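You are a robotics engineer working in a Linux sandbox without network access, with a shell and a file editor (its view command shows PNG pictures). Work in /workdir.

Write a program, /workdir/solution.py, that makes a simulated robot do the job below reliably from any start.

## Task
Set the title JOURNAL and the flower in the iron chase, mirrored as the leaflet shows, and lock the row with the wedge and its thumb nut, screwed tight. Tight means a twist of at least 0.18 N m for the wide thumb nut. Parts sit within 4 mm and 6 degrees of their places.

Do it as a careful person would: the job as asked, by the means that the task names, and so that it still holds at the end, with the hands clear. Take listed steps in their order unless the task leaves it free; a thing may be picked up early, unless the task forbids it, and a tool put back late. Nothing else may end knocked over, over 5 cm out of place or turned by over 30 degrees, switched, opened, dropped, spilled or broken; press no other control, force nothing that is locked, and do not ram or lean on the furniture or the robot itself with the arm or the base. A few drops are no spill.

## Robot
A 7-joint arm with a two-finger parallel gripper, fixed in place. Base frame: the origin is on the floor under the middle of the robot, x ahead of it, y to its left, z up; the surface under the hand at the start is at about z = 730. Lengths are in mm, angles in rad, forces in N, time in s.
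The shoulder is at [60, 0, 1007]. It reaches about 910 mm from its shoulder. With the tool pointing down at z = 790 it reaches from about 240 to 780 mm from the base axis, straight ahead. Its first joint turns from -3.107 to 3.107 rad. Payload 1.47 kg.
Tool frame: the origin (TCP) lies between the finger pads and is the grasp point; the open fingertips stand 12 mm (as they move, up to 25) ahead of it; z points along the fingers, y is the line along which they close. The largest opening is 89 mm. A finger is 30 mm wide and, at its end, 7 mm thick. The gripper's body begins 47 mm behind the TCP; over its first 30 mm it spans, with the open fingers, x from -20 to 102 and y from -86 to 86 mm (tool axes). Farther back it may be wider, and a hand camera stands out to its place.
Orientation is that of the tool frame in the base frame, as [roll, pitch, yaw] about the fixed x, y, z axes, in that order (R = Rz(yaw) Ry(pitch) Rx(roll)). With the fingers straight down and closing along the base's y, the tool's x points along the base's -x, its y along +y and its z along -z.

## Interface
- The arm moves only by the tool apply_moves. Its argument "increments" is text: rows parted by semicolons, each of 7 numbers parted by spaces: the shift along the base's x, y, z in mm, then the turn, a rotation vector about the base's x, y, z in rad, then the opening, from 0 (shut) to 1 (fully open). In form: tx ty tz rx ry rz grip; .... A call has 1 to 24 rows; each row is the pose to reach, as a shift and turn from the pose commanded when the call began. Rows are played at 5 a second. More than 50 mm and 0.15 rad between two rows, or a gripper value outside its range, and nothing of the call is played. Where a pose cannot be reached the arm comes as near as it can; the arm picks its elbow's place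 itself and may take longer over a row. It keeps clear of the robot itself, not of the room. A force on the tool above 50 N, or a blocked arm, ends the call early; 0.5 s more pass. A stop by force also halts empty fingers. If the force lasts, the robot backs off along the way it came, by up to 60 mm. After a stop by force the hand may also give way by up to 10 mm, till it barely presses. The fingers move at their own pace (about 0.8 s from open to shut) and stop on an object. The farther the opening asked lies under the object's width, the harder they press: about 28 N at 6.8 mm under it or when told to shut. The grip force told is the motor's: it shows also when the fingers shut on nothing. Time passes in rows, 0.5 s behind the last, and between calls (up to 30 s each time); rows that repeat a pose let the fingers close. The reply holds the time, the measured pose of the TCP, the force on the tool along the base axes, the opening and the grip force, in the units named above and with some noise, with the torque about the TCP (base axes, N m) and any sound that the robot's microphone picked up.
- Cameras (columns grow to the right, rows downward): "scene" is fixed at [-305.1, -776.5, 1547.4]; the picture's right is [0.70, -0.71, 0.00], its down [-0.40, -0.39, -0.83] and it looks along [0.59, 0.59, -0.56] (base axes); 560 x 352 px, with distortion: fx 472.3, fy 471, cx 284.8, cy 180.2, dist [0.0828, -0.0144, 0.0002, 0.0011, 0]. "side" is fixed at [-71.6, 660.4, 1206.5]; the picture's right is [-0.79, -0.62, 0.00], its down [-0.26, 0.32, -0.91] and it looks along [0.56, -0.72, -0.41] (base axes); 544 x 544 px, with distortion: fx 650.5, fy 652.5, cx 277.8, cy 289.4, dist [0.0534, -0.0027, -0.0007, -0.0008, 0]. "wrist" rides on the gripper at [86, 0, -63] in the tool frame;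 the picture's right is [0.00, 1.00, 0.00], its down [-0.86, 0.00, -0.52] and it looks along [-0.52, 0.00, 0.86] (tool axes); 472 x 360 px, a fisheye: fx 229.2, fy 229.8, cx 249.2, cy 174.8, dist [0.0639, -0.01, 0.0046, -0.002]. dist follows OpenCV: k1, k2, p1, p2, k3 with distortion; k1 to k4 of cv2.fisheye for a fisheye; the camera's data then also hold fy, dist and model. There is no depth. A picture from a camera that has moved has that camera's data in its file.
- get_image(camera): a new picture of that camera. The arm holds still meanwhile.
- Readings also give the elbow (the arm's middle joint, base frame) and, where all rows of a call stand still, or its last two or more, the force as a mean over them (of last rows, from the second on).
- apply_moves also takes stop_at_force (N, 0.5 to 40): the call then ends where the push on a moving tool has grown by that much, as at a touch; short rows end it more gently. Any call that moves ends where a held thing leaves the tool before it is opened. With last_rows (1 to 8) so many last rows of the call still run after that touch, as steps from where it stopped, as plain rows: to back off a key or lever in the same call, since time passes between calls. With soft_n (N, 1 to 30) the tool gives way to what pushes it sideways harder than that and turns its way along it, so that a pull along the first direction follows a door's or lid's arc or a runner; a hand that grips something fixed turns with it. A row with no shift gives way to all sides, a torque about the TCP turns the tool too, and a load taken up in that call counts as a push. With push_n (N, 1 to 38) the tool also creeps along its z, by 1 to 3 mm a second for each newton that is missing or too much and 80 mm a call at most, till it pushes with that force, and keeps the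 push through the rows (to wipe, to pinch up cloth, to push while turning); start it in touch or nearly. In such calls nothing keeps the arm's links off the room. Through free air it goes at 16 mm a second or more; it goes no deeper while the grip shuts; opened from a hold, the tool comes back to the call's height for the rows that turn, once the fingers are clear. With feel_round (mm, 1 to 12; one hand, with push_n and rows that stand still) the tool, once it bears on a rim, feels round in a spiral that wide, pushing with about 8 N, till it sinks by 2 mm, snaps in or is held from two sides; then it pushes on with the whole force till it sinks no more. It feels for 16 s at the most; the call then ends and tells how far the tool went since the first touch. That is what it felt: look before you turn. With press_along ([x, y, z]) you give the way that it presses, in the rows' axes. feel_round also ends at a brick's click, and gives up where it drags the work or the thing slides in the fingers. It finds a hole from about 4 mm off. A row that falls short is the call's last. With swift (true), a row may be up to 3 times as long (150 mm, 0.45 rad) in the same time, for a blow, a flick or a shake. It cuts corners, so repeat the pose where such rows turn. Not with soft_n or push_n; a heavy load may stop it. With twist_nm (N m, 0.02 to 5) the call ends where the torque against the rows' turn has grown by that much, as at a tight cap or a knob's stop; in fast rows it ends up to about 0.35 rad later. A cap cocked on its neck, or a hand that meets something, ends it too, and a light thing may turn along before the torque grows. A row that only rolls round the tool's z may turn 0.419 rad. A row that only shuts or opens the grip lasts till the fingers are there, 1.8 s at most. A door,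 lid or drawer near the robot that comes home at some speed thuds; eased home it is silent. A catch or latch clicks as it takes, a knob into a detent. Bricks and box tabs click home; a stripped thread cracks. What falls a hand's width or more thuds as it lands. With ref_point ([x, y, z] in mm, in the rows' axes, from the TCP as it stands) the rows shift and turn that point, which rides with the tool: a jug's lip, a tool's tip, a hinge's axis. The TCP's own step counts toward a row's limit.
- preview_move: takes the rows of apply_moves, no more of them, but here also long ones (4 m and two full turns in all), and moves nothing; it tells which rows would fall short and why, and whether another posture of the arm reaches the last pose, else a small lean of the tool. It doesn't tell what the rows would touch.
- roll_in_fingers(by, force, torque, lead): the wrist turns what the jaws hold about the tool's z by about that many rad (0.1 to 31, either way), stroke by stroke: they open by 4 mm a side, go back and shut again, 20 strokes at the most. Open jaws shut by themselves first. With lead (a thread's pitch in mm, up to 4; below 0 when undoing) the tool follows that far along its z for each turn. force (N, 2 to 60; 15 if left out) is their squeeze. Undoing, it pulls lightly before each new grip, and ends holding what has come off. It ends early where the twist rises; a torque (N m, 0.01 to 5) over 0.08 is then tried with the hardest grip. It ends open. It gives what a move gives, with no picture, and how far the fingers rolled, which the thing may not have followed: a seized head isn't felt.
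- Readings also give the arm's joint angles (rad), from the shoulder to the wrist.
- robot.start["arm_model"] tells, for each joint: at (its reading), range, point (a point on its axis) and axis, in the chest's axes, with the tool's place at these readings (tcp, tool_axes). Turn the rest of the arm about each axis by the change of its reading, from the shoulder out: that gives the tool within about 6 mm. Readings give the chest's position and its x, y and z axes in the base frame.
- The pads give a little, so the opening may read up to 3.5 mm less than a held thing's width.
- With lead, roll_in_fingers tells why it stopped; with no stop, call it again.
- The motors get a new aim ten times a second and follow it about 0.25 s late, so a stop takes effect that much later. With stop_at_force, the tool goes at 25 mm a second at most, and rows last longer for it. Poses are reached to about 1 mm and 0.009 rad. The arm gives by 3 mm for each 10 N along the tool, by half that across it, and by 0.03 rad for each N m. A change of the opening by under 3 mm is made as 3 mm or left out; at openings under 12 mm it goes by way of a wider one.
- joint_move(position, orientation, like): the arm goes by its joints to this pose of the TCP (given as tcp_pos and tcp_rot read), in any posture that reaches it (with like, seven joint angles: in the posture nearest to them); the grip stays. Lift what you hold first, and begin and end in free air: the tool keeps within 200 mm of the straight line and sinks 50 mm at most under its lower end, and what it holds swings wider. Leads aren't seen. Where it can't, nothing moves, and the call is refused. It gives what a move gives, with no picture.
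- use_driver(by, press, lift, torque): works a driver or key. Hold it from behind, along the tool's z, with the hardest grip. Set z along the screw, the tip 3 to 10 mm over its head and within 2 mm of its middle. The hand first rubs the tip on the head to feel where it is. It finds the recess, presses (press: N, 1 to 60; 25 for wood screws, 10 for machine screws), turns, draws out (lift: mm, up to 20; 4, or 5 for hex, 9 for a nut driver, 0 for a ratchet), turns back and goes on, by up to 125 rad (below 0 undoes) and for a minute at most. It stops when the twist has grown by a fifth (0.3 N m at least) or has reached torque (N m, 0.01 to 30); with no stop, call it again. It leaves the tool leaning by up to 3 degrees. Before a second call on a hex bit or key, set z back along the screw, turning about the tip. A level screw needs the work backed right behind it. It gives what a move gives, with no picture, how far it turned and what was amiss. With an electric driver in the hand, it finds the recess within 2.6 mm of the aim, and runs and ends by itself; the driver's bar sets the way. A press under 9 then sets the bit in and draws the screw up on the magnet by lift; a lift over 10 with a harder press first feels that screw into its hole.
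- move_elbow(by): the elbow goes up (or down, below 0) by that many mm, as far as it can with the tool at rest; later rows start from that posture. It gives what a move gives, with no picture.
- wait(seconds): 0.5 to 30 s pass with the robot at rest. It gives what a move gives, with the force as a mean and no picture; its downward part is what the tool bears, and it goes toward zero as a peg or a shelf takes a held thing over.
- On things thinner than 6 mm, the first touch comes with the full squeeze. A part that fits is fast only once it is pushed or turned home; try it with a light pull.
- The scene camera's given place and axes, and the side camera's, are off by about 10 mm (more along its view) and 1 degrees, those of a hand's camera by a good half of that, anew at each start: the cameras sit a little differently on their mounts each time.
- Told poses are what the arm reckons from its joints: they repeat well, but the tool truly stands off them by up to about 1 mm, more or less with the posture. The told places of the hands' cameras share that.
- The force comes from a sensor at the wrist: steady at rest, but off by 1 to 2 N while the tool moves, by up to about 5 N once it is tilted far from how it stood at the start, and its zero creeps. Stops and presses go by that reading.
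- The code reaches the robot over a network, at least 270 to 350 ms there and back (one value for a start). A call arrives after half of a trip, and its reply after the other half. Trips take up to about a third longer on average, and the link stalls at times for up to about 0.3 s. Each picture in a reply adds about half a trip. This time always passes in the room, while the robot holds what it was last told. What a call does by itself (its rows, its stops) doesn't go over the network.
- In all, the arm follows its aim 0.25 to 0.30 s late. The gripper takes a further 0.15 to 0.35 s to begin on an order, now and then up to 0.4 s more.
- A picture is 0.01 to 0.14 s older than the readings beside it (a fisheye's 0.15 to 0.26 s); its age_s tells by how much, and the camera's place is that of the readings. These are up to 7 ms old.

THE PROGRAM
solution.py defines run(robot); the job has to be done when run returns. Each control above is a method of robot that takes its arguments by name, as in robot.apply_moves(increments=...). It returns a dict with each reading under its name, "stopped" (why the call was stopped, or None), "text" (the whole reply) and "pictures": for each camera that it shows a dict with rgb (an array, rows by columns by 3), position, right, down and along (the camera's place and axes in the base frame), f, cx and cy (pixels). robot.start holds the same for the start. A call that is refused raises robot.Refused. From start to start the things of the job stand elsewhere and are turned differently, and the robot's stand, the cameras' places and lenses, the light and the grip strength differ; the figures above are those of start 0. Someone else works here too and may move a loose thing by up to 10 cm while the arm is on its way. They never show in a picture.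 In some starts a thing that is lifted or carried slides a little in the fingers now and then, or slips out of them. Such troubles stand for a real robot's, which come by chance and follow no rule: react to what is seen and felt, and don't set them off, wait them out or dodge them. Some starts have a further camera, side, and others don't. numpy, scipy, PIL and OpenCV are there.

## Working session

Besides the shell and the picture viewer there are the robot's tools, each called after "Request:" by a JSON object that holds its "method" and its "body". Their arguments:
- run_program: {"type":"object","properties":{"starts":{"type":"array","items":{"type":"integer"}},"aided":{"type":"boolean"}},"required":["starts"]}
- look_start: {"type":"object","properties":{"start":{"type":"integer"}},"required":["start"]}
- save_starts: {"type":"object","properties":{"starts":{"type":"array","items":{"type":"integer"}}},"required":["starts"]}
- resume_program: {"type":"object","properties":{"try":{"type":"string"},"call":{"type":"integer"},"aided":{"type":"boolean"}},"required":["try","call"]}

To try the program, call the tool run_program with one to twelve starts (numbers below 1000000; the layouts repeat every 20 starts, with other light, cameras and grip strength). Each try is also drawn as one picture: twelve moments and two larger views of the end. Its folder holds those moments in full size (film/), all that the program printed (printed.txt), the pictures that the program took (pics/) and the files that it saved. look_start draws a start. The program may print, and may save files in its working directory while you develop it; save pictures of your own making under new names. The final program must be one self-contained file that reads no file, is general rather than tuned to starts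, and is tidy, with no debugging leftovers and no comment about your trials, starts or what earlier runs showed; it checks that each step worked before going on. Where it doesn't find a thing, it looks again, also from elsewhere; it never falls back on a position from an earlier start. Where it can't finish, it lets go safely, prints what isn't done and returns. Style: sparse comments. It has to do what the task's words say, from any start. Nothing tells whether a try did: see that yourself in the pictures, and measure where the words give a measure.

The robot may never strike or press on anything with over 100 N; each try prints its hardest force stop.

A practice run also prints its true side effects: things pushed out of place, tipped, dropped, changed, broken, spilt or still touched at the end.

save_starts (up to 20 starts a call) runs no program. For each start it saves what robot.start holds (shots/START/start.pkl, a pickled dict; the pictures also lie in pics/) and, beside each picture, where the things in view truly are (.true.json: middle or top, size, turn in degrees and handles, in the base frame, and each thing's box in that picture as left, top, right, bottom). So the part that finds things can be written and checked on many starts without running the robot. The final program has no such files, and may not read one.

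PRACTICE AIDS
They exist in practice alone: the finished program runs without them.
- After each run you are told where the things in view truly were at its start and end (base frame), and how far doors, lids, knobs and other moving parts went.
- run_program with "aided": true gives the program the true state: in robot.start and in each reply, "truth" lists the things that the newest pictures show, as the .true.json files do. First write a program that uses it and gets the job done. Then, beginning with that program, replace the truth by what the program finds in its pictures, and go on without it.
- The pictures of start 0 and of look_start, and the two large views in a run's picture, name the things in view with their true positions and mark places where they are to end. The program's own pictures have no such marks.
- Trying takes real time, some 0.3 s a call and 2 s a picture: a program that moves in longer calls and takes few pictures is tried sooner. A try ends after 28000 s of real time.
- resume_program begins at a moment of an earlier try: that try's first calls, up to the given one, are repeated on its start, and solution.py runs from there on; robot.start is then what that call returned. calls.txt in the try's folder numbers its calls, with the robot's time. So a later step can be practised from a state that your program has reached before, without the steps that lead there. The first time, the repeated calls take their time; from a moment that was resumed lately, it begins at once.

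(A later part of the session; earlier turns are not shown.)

View /workdir/v/a.png

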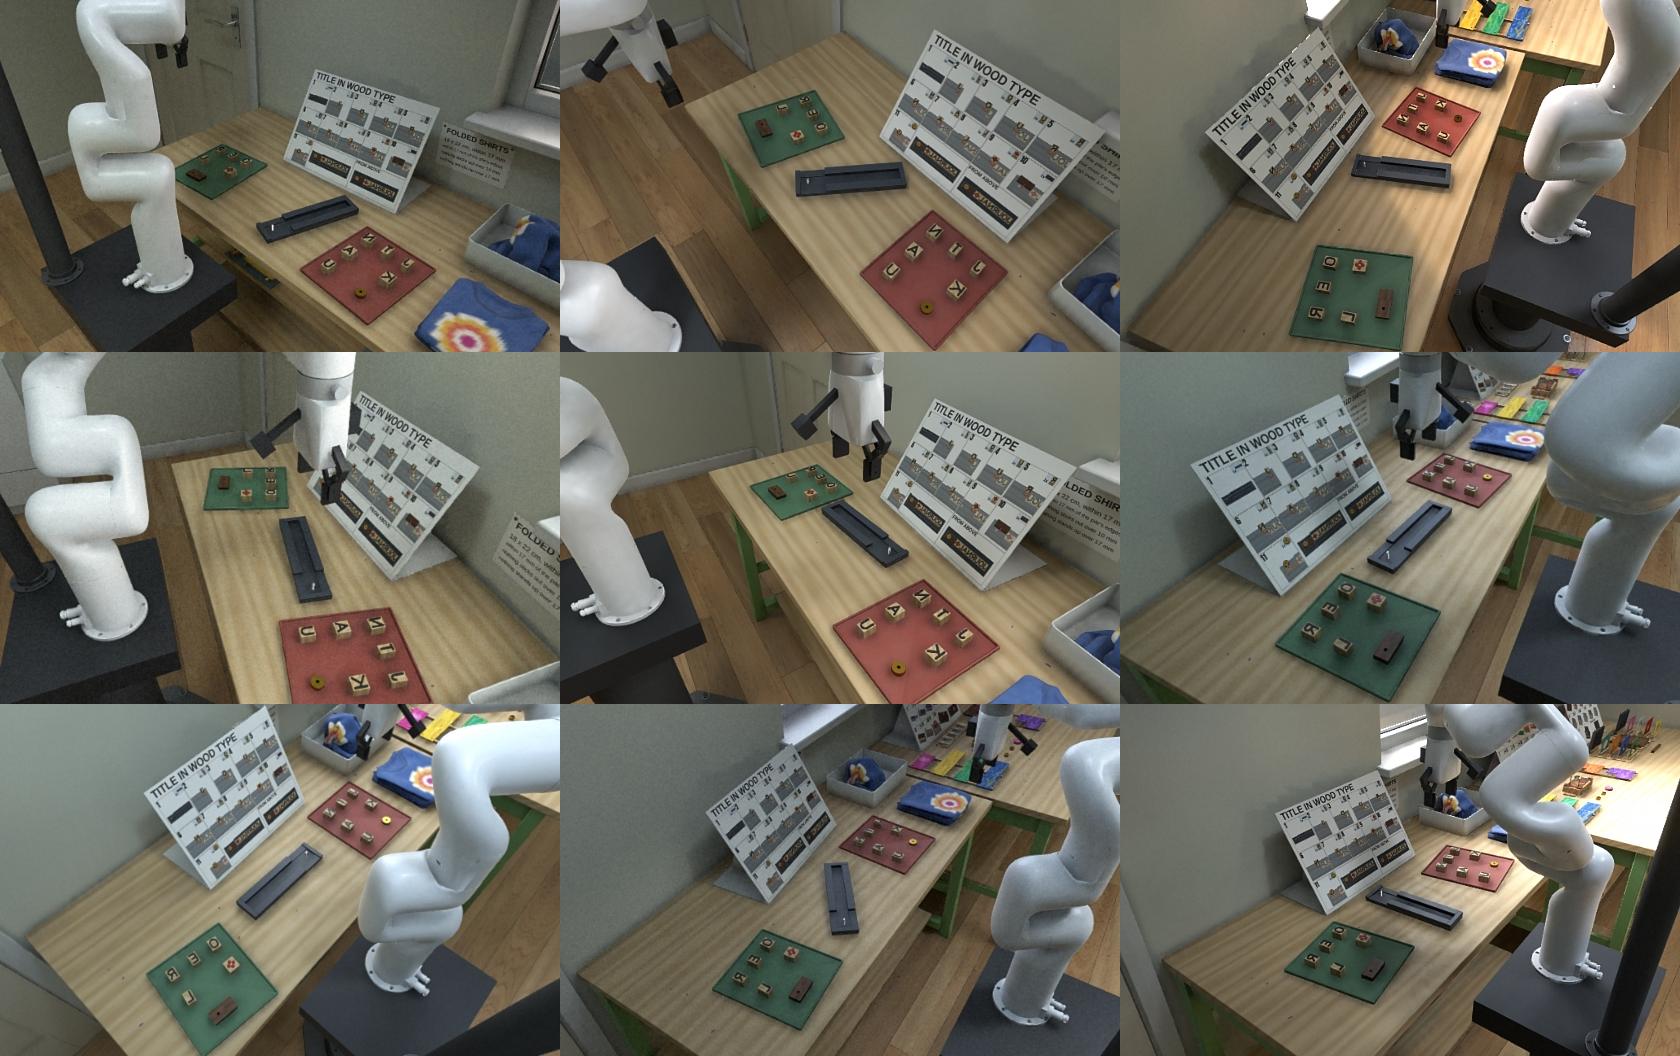

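View /workdir/v/c.png

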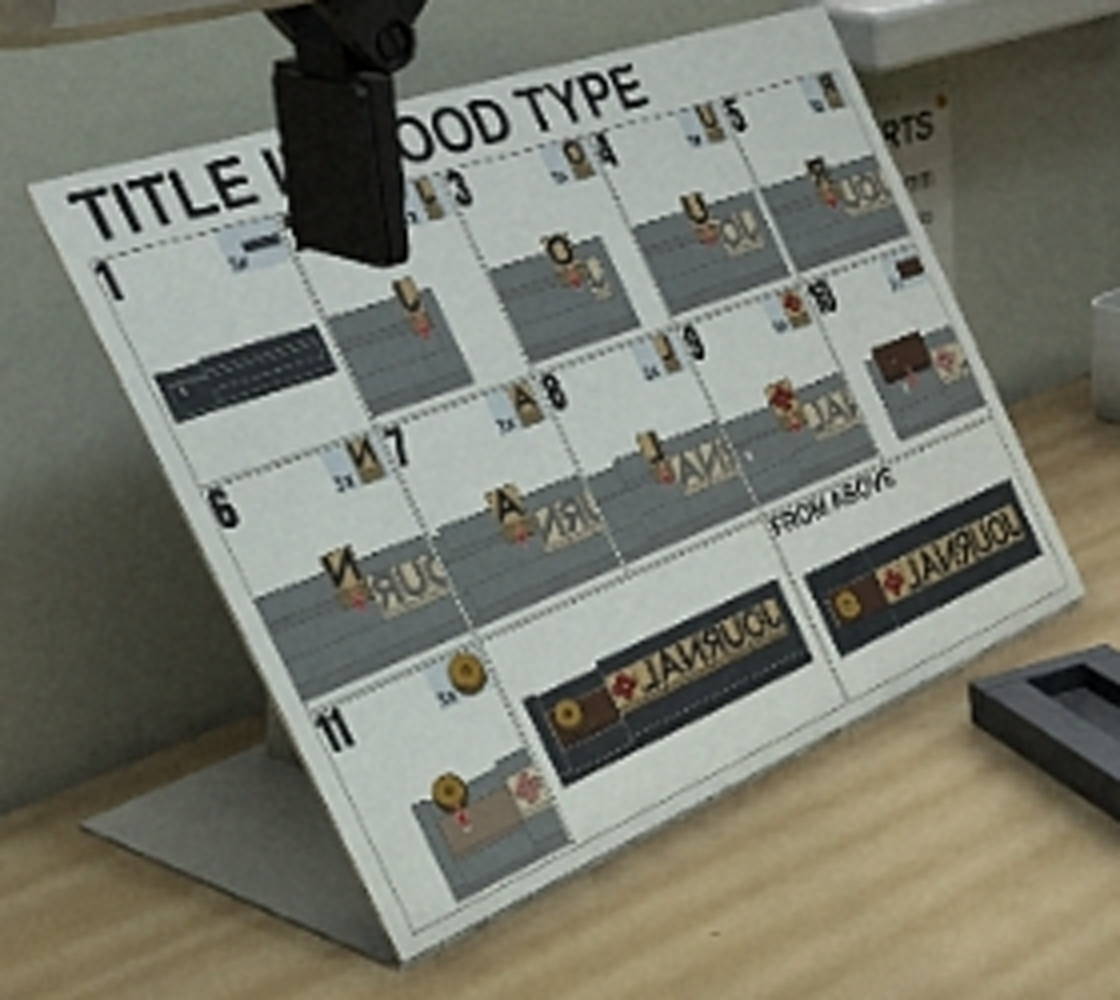

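Request:
{"method": "look_start", "body": {"start": 5}}

```text
clock: 0.0
tcp_pos: [460.5, -55.2, 980.3]
tcp_rot: [3.141, 0.002, 3.142]
wrist_force: [0.0, 0.0, 0.0]
wrist_torque: [0.0, 0.0, 0.0]
gripper_width: 88.8
gripper_force: 0.1
joint angles: [-1.667, -0.904, 1.155, 2.175, 0.806, 1.478, 2.332]
elbow: [128.0, 212.0, 1205.1]
chest position: [0.0, 0.2, 1007.0]
chest axes: [[1.0, 0.0004, 0.0], [-0.0004, 1.0, 0.0], [0.0, 0.0, 1.0]]
pictures: runs/002_start5/pics/000_scene.png, runs/002_start5/pics/000_wrist.png, runs/002_start5/pics/000_side.png
```

View /workdir/runs/002_start5/pics/000_wrist.png

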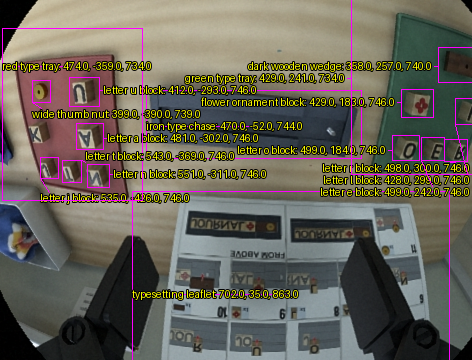

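View /workdir/runs/002_start5/pics/000_side.png

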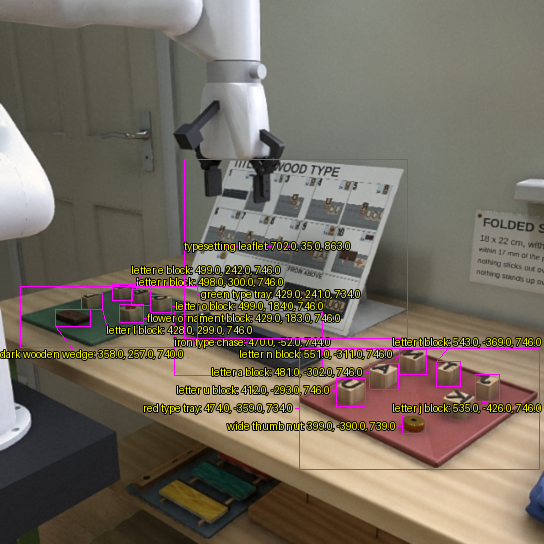

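```bash
cd /workdir; python3 -c "
import cv2,numpy as np
ims=[cv2.imread(f'shots/{s}/pics/000_wrist.png') for s in range(20)]
cv2.imwrite('v/a.png',np.vstack([np.hstack(ims[r*4:r*4+4]) for r in range(3)]))
"; for s in 0 1 2 3 4 5; do cat shots/$s/pics/000_wrist.json; echo; done
```

```text
{"position": [295.0, 375.0, 1140.2], "right": [-0.0002, 1.0, -0.0004], "down": [0.856, 0.0003, 0.5169], "along": [0.5169, -0.0002, -0.8561], "f": 229.2, "cx": 249.2, "cy": 174.8, "fy": 229.8, "dist": [0.0639, -0.01, 0.0046, -0.002], "model": "fisheye", "age_s": 0.231}
{"position": [249.3, 330.7, 1069.6], "right": [-0.0019, 1.0, 0.0001], "down": [0.8559, 0.0015, 0.5173], "along": [0.5173, 0.0011, -0.8559], "f": 229.2, "cx": 249.2, "cy": 174.8, "fy": 229.8, "dist": [0.0639, -0.01, 0.0046, -0.002], "model": "fisheye", "age_s": 0.244}
{"position": [356.6, -299.3, 1062.2], "right": [0.0011, 1.0, 0.001], "down": [0.8558, -0.0015, 0.5173], "along": [0.5173, 0.0002, -0.8558], "f": 229.2, "cx": 249.2, "cy": 174.8, "fy": 229.8, "dist": [0.0639, -0.01, 0.0046, -0.002], "model": "fisheye", "age_s": 0.205}
{"position": [364.4, -107.6, 1114.5], "right": [-0.0013, 1.0, 0.0013], "down": [0.856, 0.0005, 0.517], "along": [0.517, 0.0017, -0.856], "f": 229.2, "cx": 249.2, "cy": 174.8, "fy": 229.8, "dist": [0.0639, -0.01, 0.0046, -0.002], "model": "fisheye", "age_s": 0.181}
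{"position": [387.5, -202.6, 1105.5], "right": [0.001, 1.0, -0.0007], "down": [0.8562, -0.0006, 0.5166], "along": [0.5166, -0.0011, -0.8562], "f": 229.2, "cx": 249.2, "cy": 174.8, "fy": 229.8, "dist": [0.0639, -0.01, 0.0046, -0.002], "model": "fisheye", "age_s": 0.185}
{"position": [374.8, -55.8, 1043.2], "right": [-0.0, 1.0, -0.0006], "down": [0.8554, 0.0003, 0.5181], "along": [0.5181, -0.0004, -0.8554], "f": 229.2, "cx": 249.2, "cy": 174.8, "fy": 229.8, "dist": [0.0639, -0.01, 0.0046, -0.002], "model": "fisheye", "age_s": 0.173}
```

View /workdir/v/a.png

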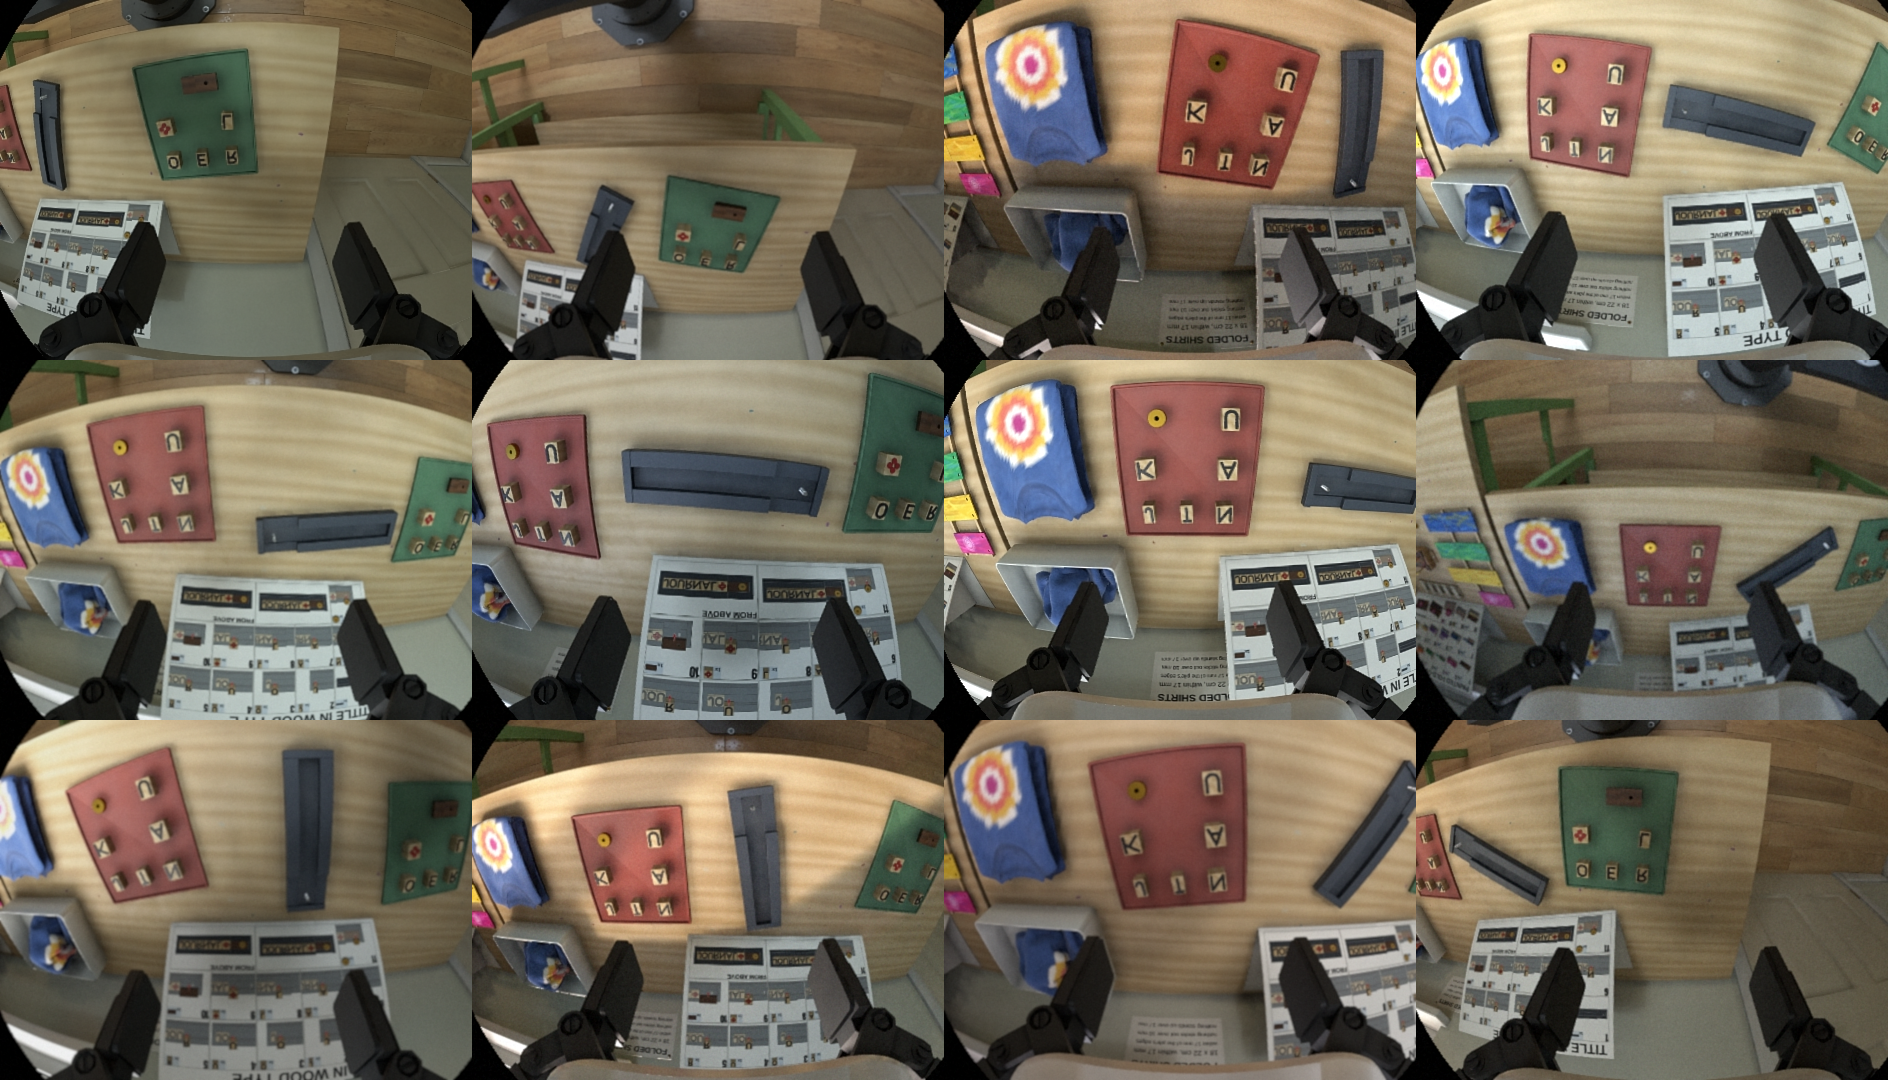

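```bash
cd /workdir; cat > solution.py <<'EOF'
import numpy as np, pickle, time, os, sys
from scipy.spatial.transform import Rotation as Rot

def down(yaw, tilt=0.0):
    return Rot.from_euler('z', yaw).as_matrix() @ Rot.from_euler('y', tilt).as_matrix() @ np.diag([-1., 1, -1])

def run(robot):
    print(os.getcwd(), sys.version)
    st = robot.start
    P = np.array(st['tcp_pos']); R = Rot.from_euler('xyz', st['tcp_rot']).as_matrix()
    log = []
    th = {t['name']: t for t in st['truth']}
    print(st['truth'])
    def move(p, r, g=1.0):
        nonlocal P, R
        d = np.array(p, float) - P; w = Rot.from_matrix(r @ R.T).as_rotvec()
        n = int(max(1, np.ceil(np.linalg.norm(d) / 40), np.ceil(np.linalg.norm(w) / .14)))
        rows = ['%.2f %.2f %.2f %.4f %.4f %.4f %.3f' % (*(d * k / n), *(w * k / n), g) for k in range(1, n + 1)]
        t = time.time()
        o = robot.apply_moves(increments=';'.join(rows))
        print(time.time() - t, list(o.get('pictures', {})), o['text'])
        P = np.array(p, float); R = r
        print('err', np.array(o['tcp_pos']) - P)
        return o
    def shot(tag):
        t = time.time()
        o = robot.get_image(camera='wrist')
        print(time.time() - t, o.keys())
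        log.append((tag, o))
    c = th['iron type chase']; cy = np.radians(c['yaw']); cc = np.array(c['centre'])
    u = np.array([np.cos(cy), np.sin(cy), 0])
    move([cc[0], cc[1], 900], down(0)); shot('chase')
    move([cc[0] + 30, cc[1], 820], down(0)); shot('chase')
    for s in (-1, 1):
        p = cc + s * 100 * u
        move([p[0] + 50, p[1], 790], down(0)); shot('chase')
        move([p[0], p[1], 790], down(0)); shot('chase')
    p = cc - 100 * u
    move([p[0], p[1], 790], down(np.pi / 2)); shot('chase')
    move([p[0], p[1] + 50, 790], down(np.pi / 2)); shot('chase')
    move([p[0], p[1], 900], down(0))
    move([560, 35, 900], down(0, -0.3)); shot('leaflet')
    move([560, -60, 850], down(0, -0.3)); shot('leaflet')
    move([560, 120, 850], down(0, -0.3)); shot('leaflet')
    move([500, 120, 900], down(0))
    for n in ('dark wooden wedge', 'flower ornament block', 'letter e block', 'letter u block', 'letter t block', 'wide thumb nut'):
        p = np.array(th[n]['centre'])
        move([p[0] + 50, p[1], 850], down(0)); shot(n)
        move([p[0] + 50, p[1], 790], down(0)); shot(n)
        move([p[0] + 50, p[1], 850], down(0))
    pickle.dump(log, open('log.pkl', 'wb'))
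EOF
```

```text
(no output)
```

Request:
{"method": "run_program", "body": {"starts": [5], "aided": true}}

```text
start 5: the program ran to its end; ended at 59 s after 54 calls; force stops 0; side effects: none; picture: runs/003_start5/film.png
truly, at the start (base frame, mm): iron type chase middle [470.0, -52.0, 744.0], turned -95.0 degrees; letter j block middle [535.0, -426.0, 746.0], turned -95.0 degrees; letter o block middle [499.0, 184.0, 746.0], turned -93.0 degrees; letter u block middle [412.0, -293.0, 746.0], turned -96.0 degrees; letter r block middle [498.0, 300.0, 746.0], turned -91.0 degrees; letter n block middle [551.0, -311.0, 746.0], turned -94.0 degrees; letter a block middle [481.0, -302.0, 746.0], turned -95.0 degrees; letter l block middle [428.0, 299.0, 746.0], turned -93.0 degrees; flower ornament block middle [429.0, 183.0, 746.0], turned -87.0 degrees; dark wooden wedge middle [358.0, 257.0, 740.0], turned -89.0 degrees; wide thumb nut middle [399.0, -390.0, 739.0], turned -98.0 degrees; typesetting leaflet middle [702.0, 35.0, 863.0], turned -93.0 degrees; letter e block middle [499.0, 242.0, 746.0], turned -91.0 degrees; green type tray middle [429.0, 241.0, 734.0], turned -89.0 degrees; red type tray middle [474.0, -359.0, 734.0], turned -98.0 degrees; letter t block middle [543.0, -369.0, 746.0], turned -94.0 degrees
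truly, at the end (base frame, mm): iron type chase middle [394.0, -57.0, 744.0], turned -88.0 degrees; letter j block middle [535.0, -426.0, 746.0], turned -95.0 degrees; letter o block middle [499.0, 184.0, 746.0], turned -93.0 degrees; letter u block middle [412.0, -293.0, 746.0], turned -96.0 degrees; letter r block middle [498.0, 300.0, 746.0], turned -91.0 degrees; letter n block middle [551.0, -311.0, 746.0], turned -94.0 degrees; letter a block middle [481.0, -302.0, 746.0], turned -95.0 degrees; letter l block middle [428.0, 299.0, 746.0], turned -93.0 degrees; flower ornament block middle [429.0, 183.0, 746.0], turned -87.0 degrees; dark wooden wedge middle [358.0, 257.0, 740.0], turned -89.0 degrees; wide thumb nut middle [399.0, -390.0, 739.0], turned -98.0 degrees; letter k block middle [466.0, -417.0, 746.0], turned -95.0 degrees; red type tray middle [474.0, -359.0, 734.0], turned -98.0 degrees; letter t block middle [543.0, -369.0, 746.0], turned -94.0 degrees; folded blue t-shirt middle [415.0, -635.0, 761.0], turned -89.0 degrees; folded blue t-shirt middle [425.0, -630.0, 740.0], turned -91.0 degrees
wrist_force: [0.1, 0.1, 0.8]
wrist_torque: [-0.02, 0.01, 0.0]
gripper_width: 88.8
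gripper_force: 0.0
joint angles: [-3.06, -1.246, 1.918, 1.304, 1.154, 1.342, 2.026]
elbow: [346.0, -25.8, 1083.8]
joints allow a turn about the tool's z of: [1.047, -5.061]
chest position: [0.0, 0.2, 1007.0]
chest axes: [[1.0, 0.0, 0.0], [0.0, 1.0, 0.0], [0.0, 0.0, 1.0]]
err [ 0.  -0.2 -0.3]
0.9300448894500732 dict_keys(['stopped', 'text', 'taken', 'truth', 'pictures'])
0.6457138061523438 [] clock: 53.9
tcp_pos: [592.3, -369.8, 849.9]
tcp_rot: [-3.14, 0.0, 3.142]
wrist_force: [-0.1, -0.1, -0.2]
wrist_torque: [0.03, -0.01, 0.01]
gripper_width: 88.8
gripper_force: 0.0
joint angles: [-3.058, -1.171, 1.859, 1.271, 1.1, 1.436, 2.046]
elbow: [338.8, -27.0, 1108.0]
joints allow a turn about the tool's z of: [1.047, -5.061]
chest position: [0.0, 0.2, 1007.0]
chest axes: [[1.0, 0.0, 0.0], [0.0, 1.0, 0.0], [0.0, 0.0, 1.0]]
err [-0.7 -0.8 -0.1]
0.8879287242889404 [] clock: 55.7
tcp_pos: [448.5, -390.2, 850.2]
tcp_rot: [-3.14, 0.0, 3.142]
wrist_force: [0.1, 0.0, 0.1]
wrist_torque: [0.01, 0.01, 0.01]
gripper_width: 88.8
gripper_force: 0.0
joint angles: [-2.892, -1.051, 1.733, 1.789, 1.082, 1.321, 1.709]
elbow: [322.8, 14.1, 1145.0]
joints allow a turn about the tool's z of: [1.396, -4.887]
chest position: [0.0, 0.2, 1007.0]
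chest axes: [[1.0, 0.0, 0.0], [0.0, 1.0, 0.0], [0.0, 0.0, 1.0]]
err [-0.5 -0.2  0.2]
1.1389060020446777 dict_keys(['stopped', 'text', 'taken', 'truth', 'pictures'])
0.7988793849945068 [] clock: 57.5
tcp_pos: [448.7, -390.5, 789.7]
tcp_rot: [-3.14, -0.001, 3.142]
wrist_force: [0.3, 0.1, 0.2]
wrist_torque: [-0.01, 0.04, -0.01]
gripper_width: 88.8
gripper_force: 0.0
joint angles: [-2.923, -1.122, 1.834, 1.812, 1.171, 1.232, 1.679]
elbow: [335.0, 9.0, 1121.8]
joints allow a turn about the tool's z of: [1.396, -4.887]
chest position: [0.0, 0.2, 1007.0]
chest axes: [[1.0, 0.0, 0.0], [0.0, 1.0, 0.0], [0.0, 0.0, 1.0]]
err [-0.3 -0.5 -0.3]
0.890824556350708 dict_keys(['stopped', 'text', 'taken', 'truth', 'pictures'])
0.5756232738494873 [] clock: 59.1
tcp_pos: [449.2, -390.1, 850.5]
tcp_rot: [-3.138, 0.0, 3.141]
wrist_force: [0.2, -0.1, 0.1]
wrist_torque: [0.01, 0.03, 0.01]
gripper_width: 88.8
gripper_force: 0.0
joint angles: [-2.89, -1.049, 1.735, 1.787, 1.08, 1.321, 1.71]
elbow: [323.1, 13.9, 1146.0]
joints allow a turn about the tool's z of: [1.396, -4.887]
chest position: [0.0, 0.2, 1007.0]
chest axes: [[1.0, 0.0, 0.0], [0.0, 1.0, 0.0], [0.0, 0.0, 1.0]]
err [ 0.2 -0.1  0.5]
```

```bash
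cd /workdir/runs/003_start5; ls . pics film; head -30 printed.txt | cut -c1-600; cat calls.txt | head -20; python3 -c "
import pickle,cv2,numpy as np
log=pickle.load(open('log.pkl','rb'))
print(log[0][1]['text'], log[0][1]['taken'])
for t,o in log:
    print(t,[ (x['centre'],x['yaw']) for x in o['truth'] if 'chase' in x['name']])
ims=[o['pictures']['wrist']['rgb'][...,::-1] for t,o in log]
ims+= [ims[0]*0]*(24-len(ims))
cv2.imwrite('/workdir/v/a.png',np.vstack([np.hstack(ims[r*4:r*4+4]) for r in range(3)]))
cv2.imwrite('/workdir/v/b.png',np.vstack([np.hstack(ims[12+r*4:12+r*4+4]) for r in range(3)]))
"
```

```text
.:
calls.txt
film
film.png
log.pkl
pics
printed.txt
solution.py

film:
00_0s.png
01_5s.png
02_11s.png
03_16s.png
04_21s.png
05_27s.png
06_32s.png
07_39s.png
08_45s.png
09_51s.png
10_56s.png
11_59s.png

pics:
000_scene.json
000_scene.png
000_side.json
000_side.png
000_wrist.json
000_wrist.png
002_wrist.json
002_wrist.png
004_wrist.json
004_wrist.png
006_wrist.json
006_wrist.png
009_wrist.json
009_wrist.png
011_wrist.json
011_wrist.png
014_wrist.json
014_wrist.png
016_wrist.json
016_wrist.png
019_wrist.json
019_wrist.png
023_wrist.json
023_wrist.png
025_wrist.json
025_wrist.png
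027_wrist.json
027_wrist.png
031_wrist.json
031_wrist.png
033_wrist.json
033_wrist.png
037_wrist.json
037_wrist.png
039_wrist.json
039_wrist.png
043_wrist.json
043_wrist.png
045_wrist.json
045_wrist.png
049_wrist.json
049_wrist.png
051_wrist.json
051_wrist.png
055_wrist.json
055_wrist.png
057_wrist.json
057_wrist.png
061_wrist.json
061_wrist.png
063_wrist.json
063_wrist.png
/workdir/runs/003_start5 3.13.15 (main, Aug  5 2026, 12:25:43) [GCC 15.3.0]
[{'name': 'iron type chase', 'centre': [470.0, -52.0, 744.0], 'size': [272.0, 72.0, 29.0], 'yaw': -95.0, 'tilt': 0, 'foot_top_z': [730.0, 759.0]}, {'name': 'letter j block', 'centre': [535.0, -426.0, 746.0], 'size': [17.0, 30.0, 23.0], 'yaw': -95.0, 'tilt': 0, 'foot_top_z': [734.0, 757.0]}, {'name': 'letter o block', 'centre': [499.0, 184.0, 746.0], 'size': [24.0, 30.0, 23.0], 'yaw': -93.0, 'tilt': 0, 'foot_top_z': [734.0, 757.0]}, {'name': 'letter u block', 'centre': [412.0, -293.0, 746.0], 'size': [23.0, 30.0, 23.0], 'yaw': -96.0, 'tilt': 0, 'foot_top_z': [734.0, 757.0]}, {'name': 'letter r 
0.8758525848388672 [] clock: 1.3
tcp_pos: [470.1, -52.5, 899.8]
tcp_rot: [3.141, -0.002, -3.141]
wrist_force: [0.1, 0.1, 0.0]
wrist_torque: [-0.01, 0.0, 0.0]
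gripper_width: 88.8
gripper_force: 0.0
joint angles: [-1.717, -0.922, 1.356, 2.278, 0.939, 1.306, 2.304]
elbow: [144.0, 216.9, 1193.2]
joints allow a turn about the tool's z of: [0.873, -5.934]
chest position: [0.0, 0.2, 1007.0]
chest axes: [[1.0, 0.0, -0.0001], [0.0, 1.0, 0.0], [0.0001, 0.0, 1.0]]
err [ 0.1 -0.5 -0.2]
0.9933798313140869 dict_keys(['stopped', 'text', 'taken', 'truth', 'pictures'])
0.8927416801452637 [] clock: 3.2
tcp_pos: [500.7, -52.1, 819.8]
tcp_rot: [3.14, -0.002, -3.141]
wrist_force: [0.2, 0.2, -0.2]
wrist_torque: [-0.03, 0.02, 0.0]
gripper_width: 88.8
gripper_force: 0.0
joint angles: [-1.902, -0.942, 1.651, 2.236, 1.089, 1.147, 2.276]
elbow: [187.1, 208.9, 1175.8]
joints allow a turn about the tool's z of: [0.873, -5.934]
chest position: [0.0, 0.2, 1007.0]
chest axes: [[1.0, 0.0, -0.0001], [0.0, 1.0, 0.0], [0.0001, 0.0, 1.0]]
err [ 0.7 -0.1 -0.2]
0.9763343334197998 dict_keys(['stopped', 'text', 'taken', 'truth', 'pictures'])
1 1.3 s apply_moves
2 1.6 s get_image
3 3.2 s apply_moves
4 3.5 s get_image
5 5.0 s apply_moves
6 5.3 s get_image
7 6.7 s apply_moves
8 6.9 s get_image
9 9.1 s apply_moves
10 9.4 s get_image
11 10.8 s apply_moves
12 11.0 s get_image
13 14.4 s apply_moves
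14 14.7 s get_image
15 16.1 s apply_moves
16 16.3 s get_image
17 19.7 s apply_moves
18 21.2 s apply_moves
19 21.5 s get_image
20 23.1 s apply_moves
taken 
chase [([470.0, -52.0, 744.0], -95.0)]
chase [([470.0, -52.0, 744.0], -95.0)]
chase [([394.0, -57.0, 744.0], -88.0)]
chase [([394.0, -57.0, 744.0], -88.0)]
chase [([394.0, -57.0, 744.0], -88.0)]
chase [([394.0, -57.0, 744.0], -88.0)]
chase [([394.0, -57.0, 744.0], -88.0)]
chase [([394.0, -57.0, 744.0], -88.0)]
leaflet [([394.0, -57.0, 744.0], -88.0)]
leaflet [([394.0, -57.0, 744.0], -88.0)]
leaflet [([394.0, -57.0, 744.0], -88.0)]
dark wooden wedge [([394.0, -57.0, 744.0], -88.0)]
dark wooden wedge [([394.0, -57.0, 744.0], -88.0)]
flower ornament block [([394.0, -57.0, 744.0], -88.0)]
flower ornament block [([394.0, -57.0, 744.0], -88.0)]
letter e block [([394.0, -57.0, 744.0], -88.0)]
letter e block [([394.0, -57.0, 744.0], -88.0)]
letter u block [([394.0, -57.0, 744.0], -88.0)]
letter u block [([394.0, -57.0, 744.0], -88.0)]
letter t block [([394.0, -57.0, 744.0], -88.0)]
letter t block [([394.0, -57.0, 744.0], -88.0)]
wide thumb nut [([394.0, -57.0, 744.0], -88.0)]
wide thumb nut [([394.0, -57.0, 744.0], -88.0)]
```

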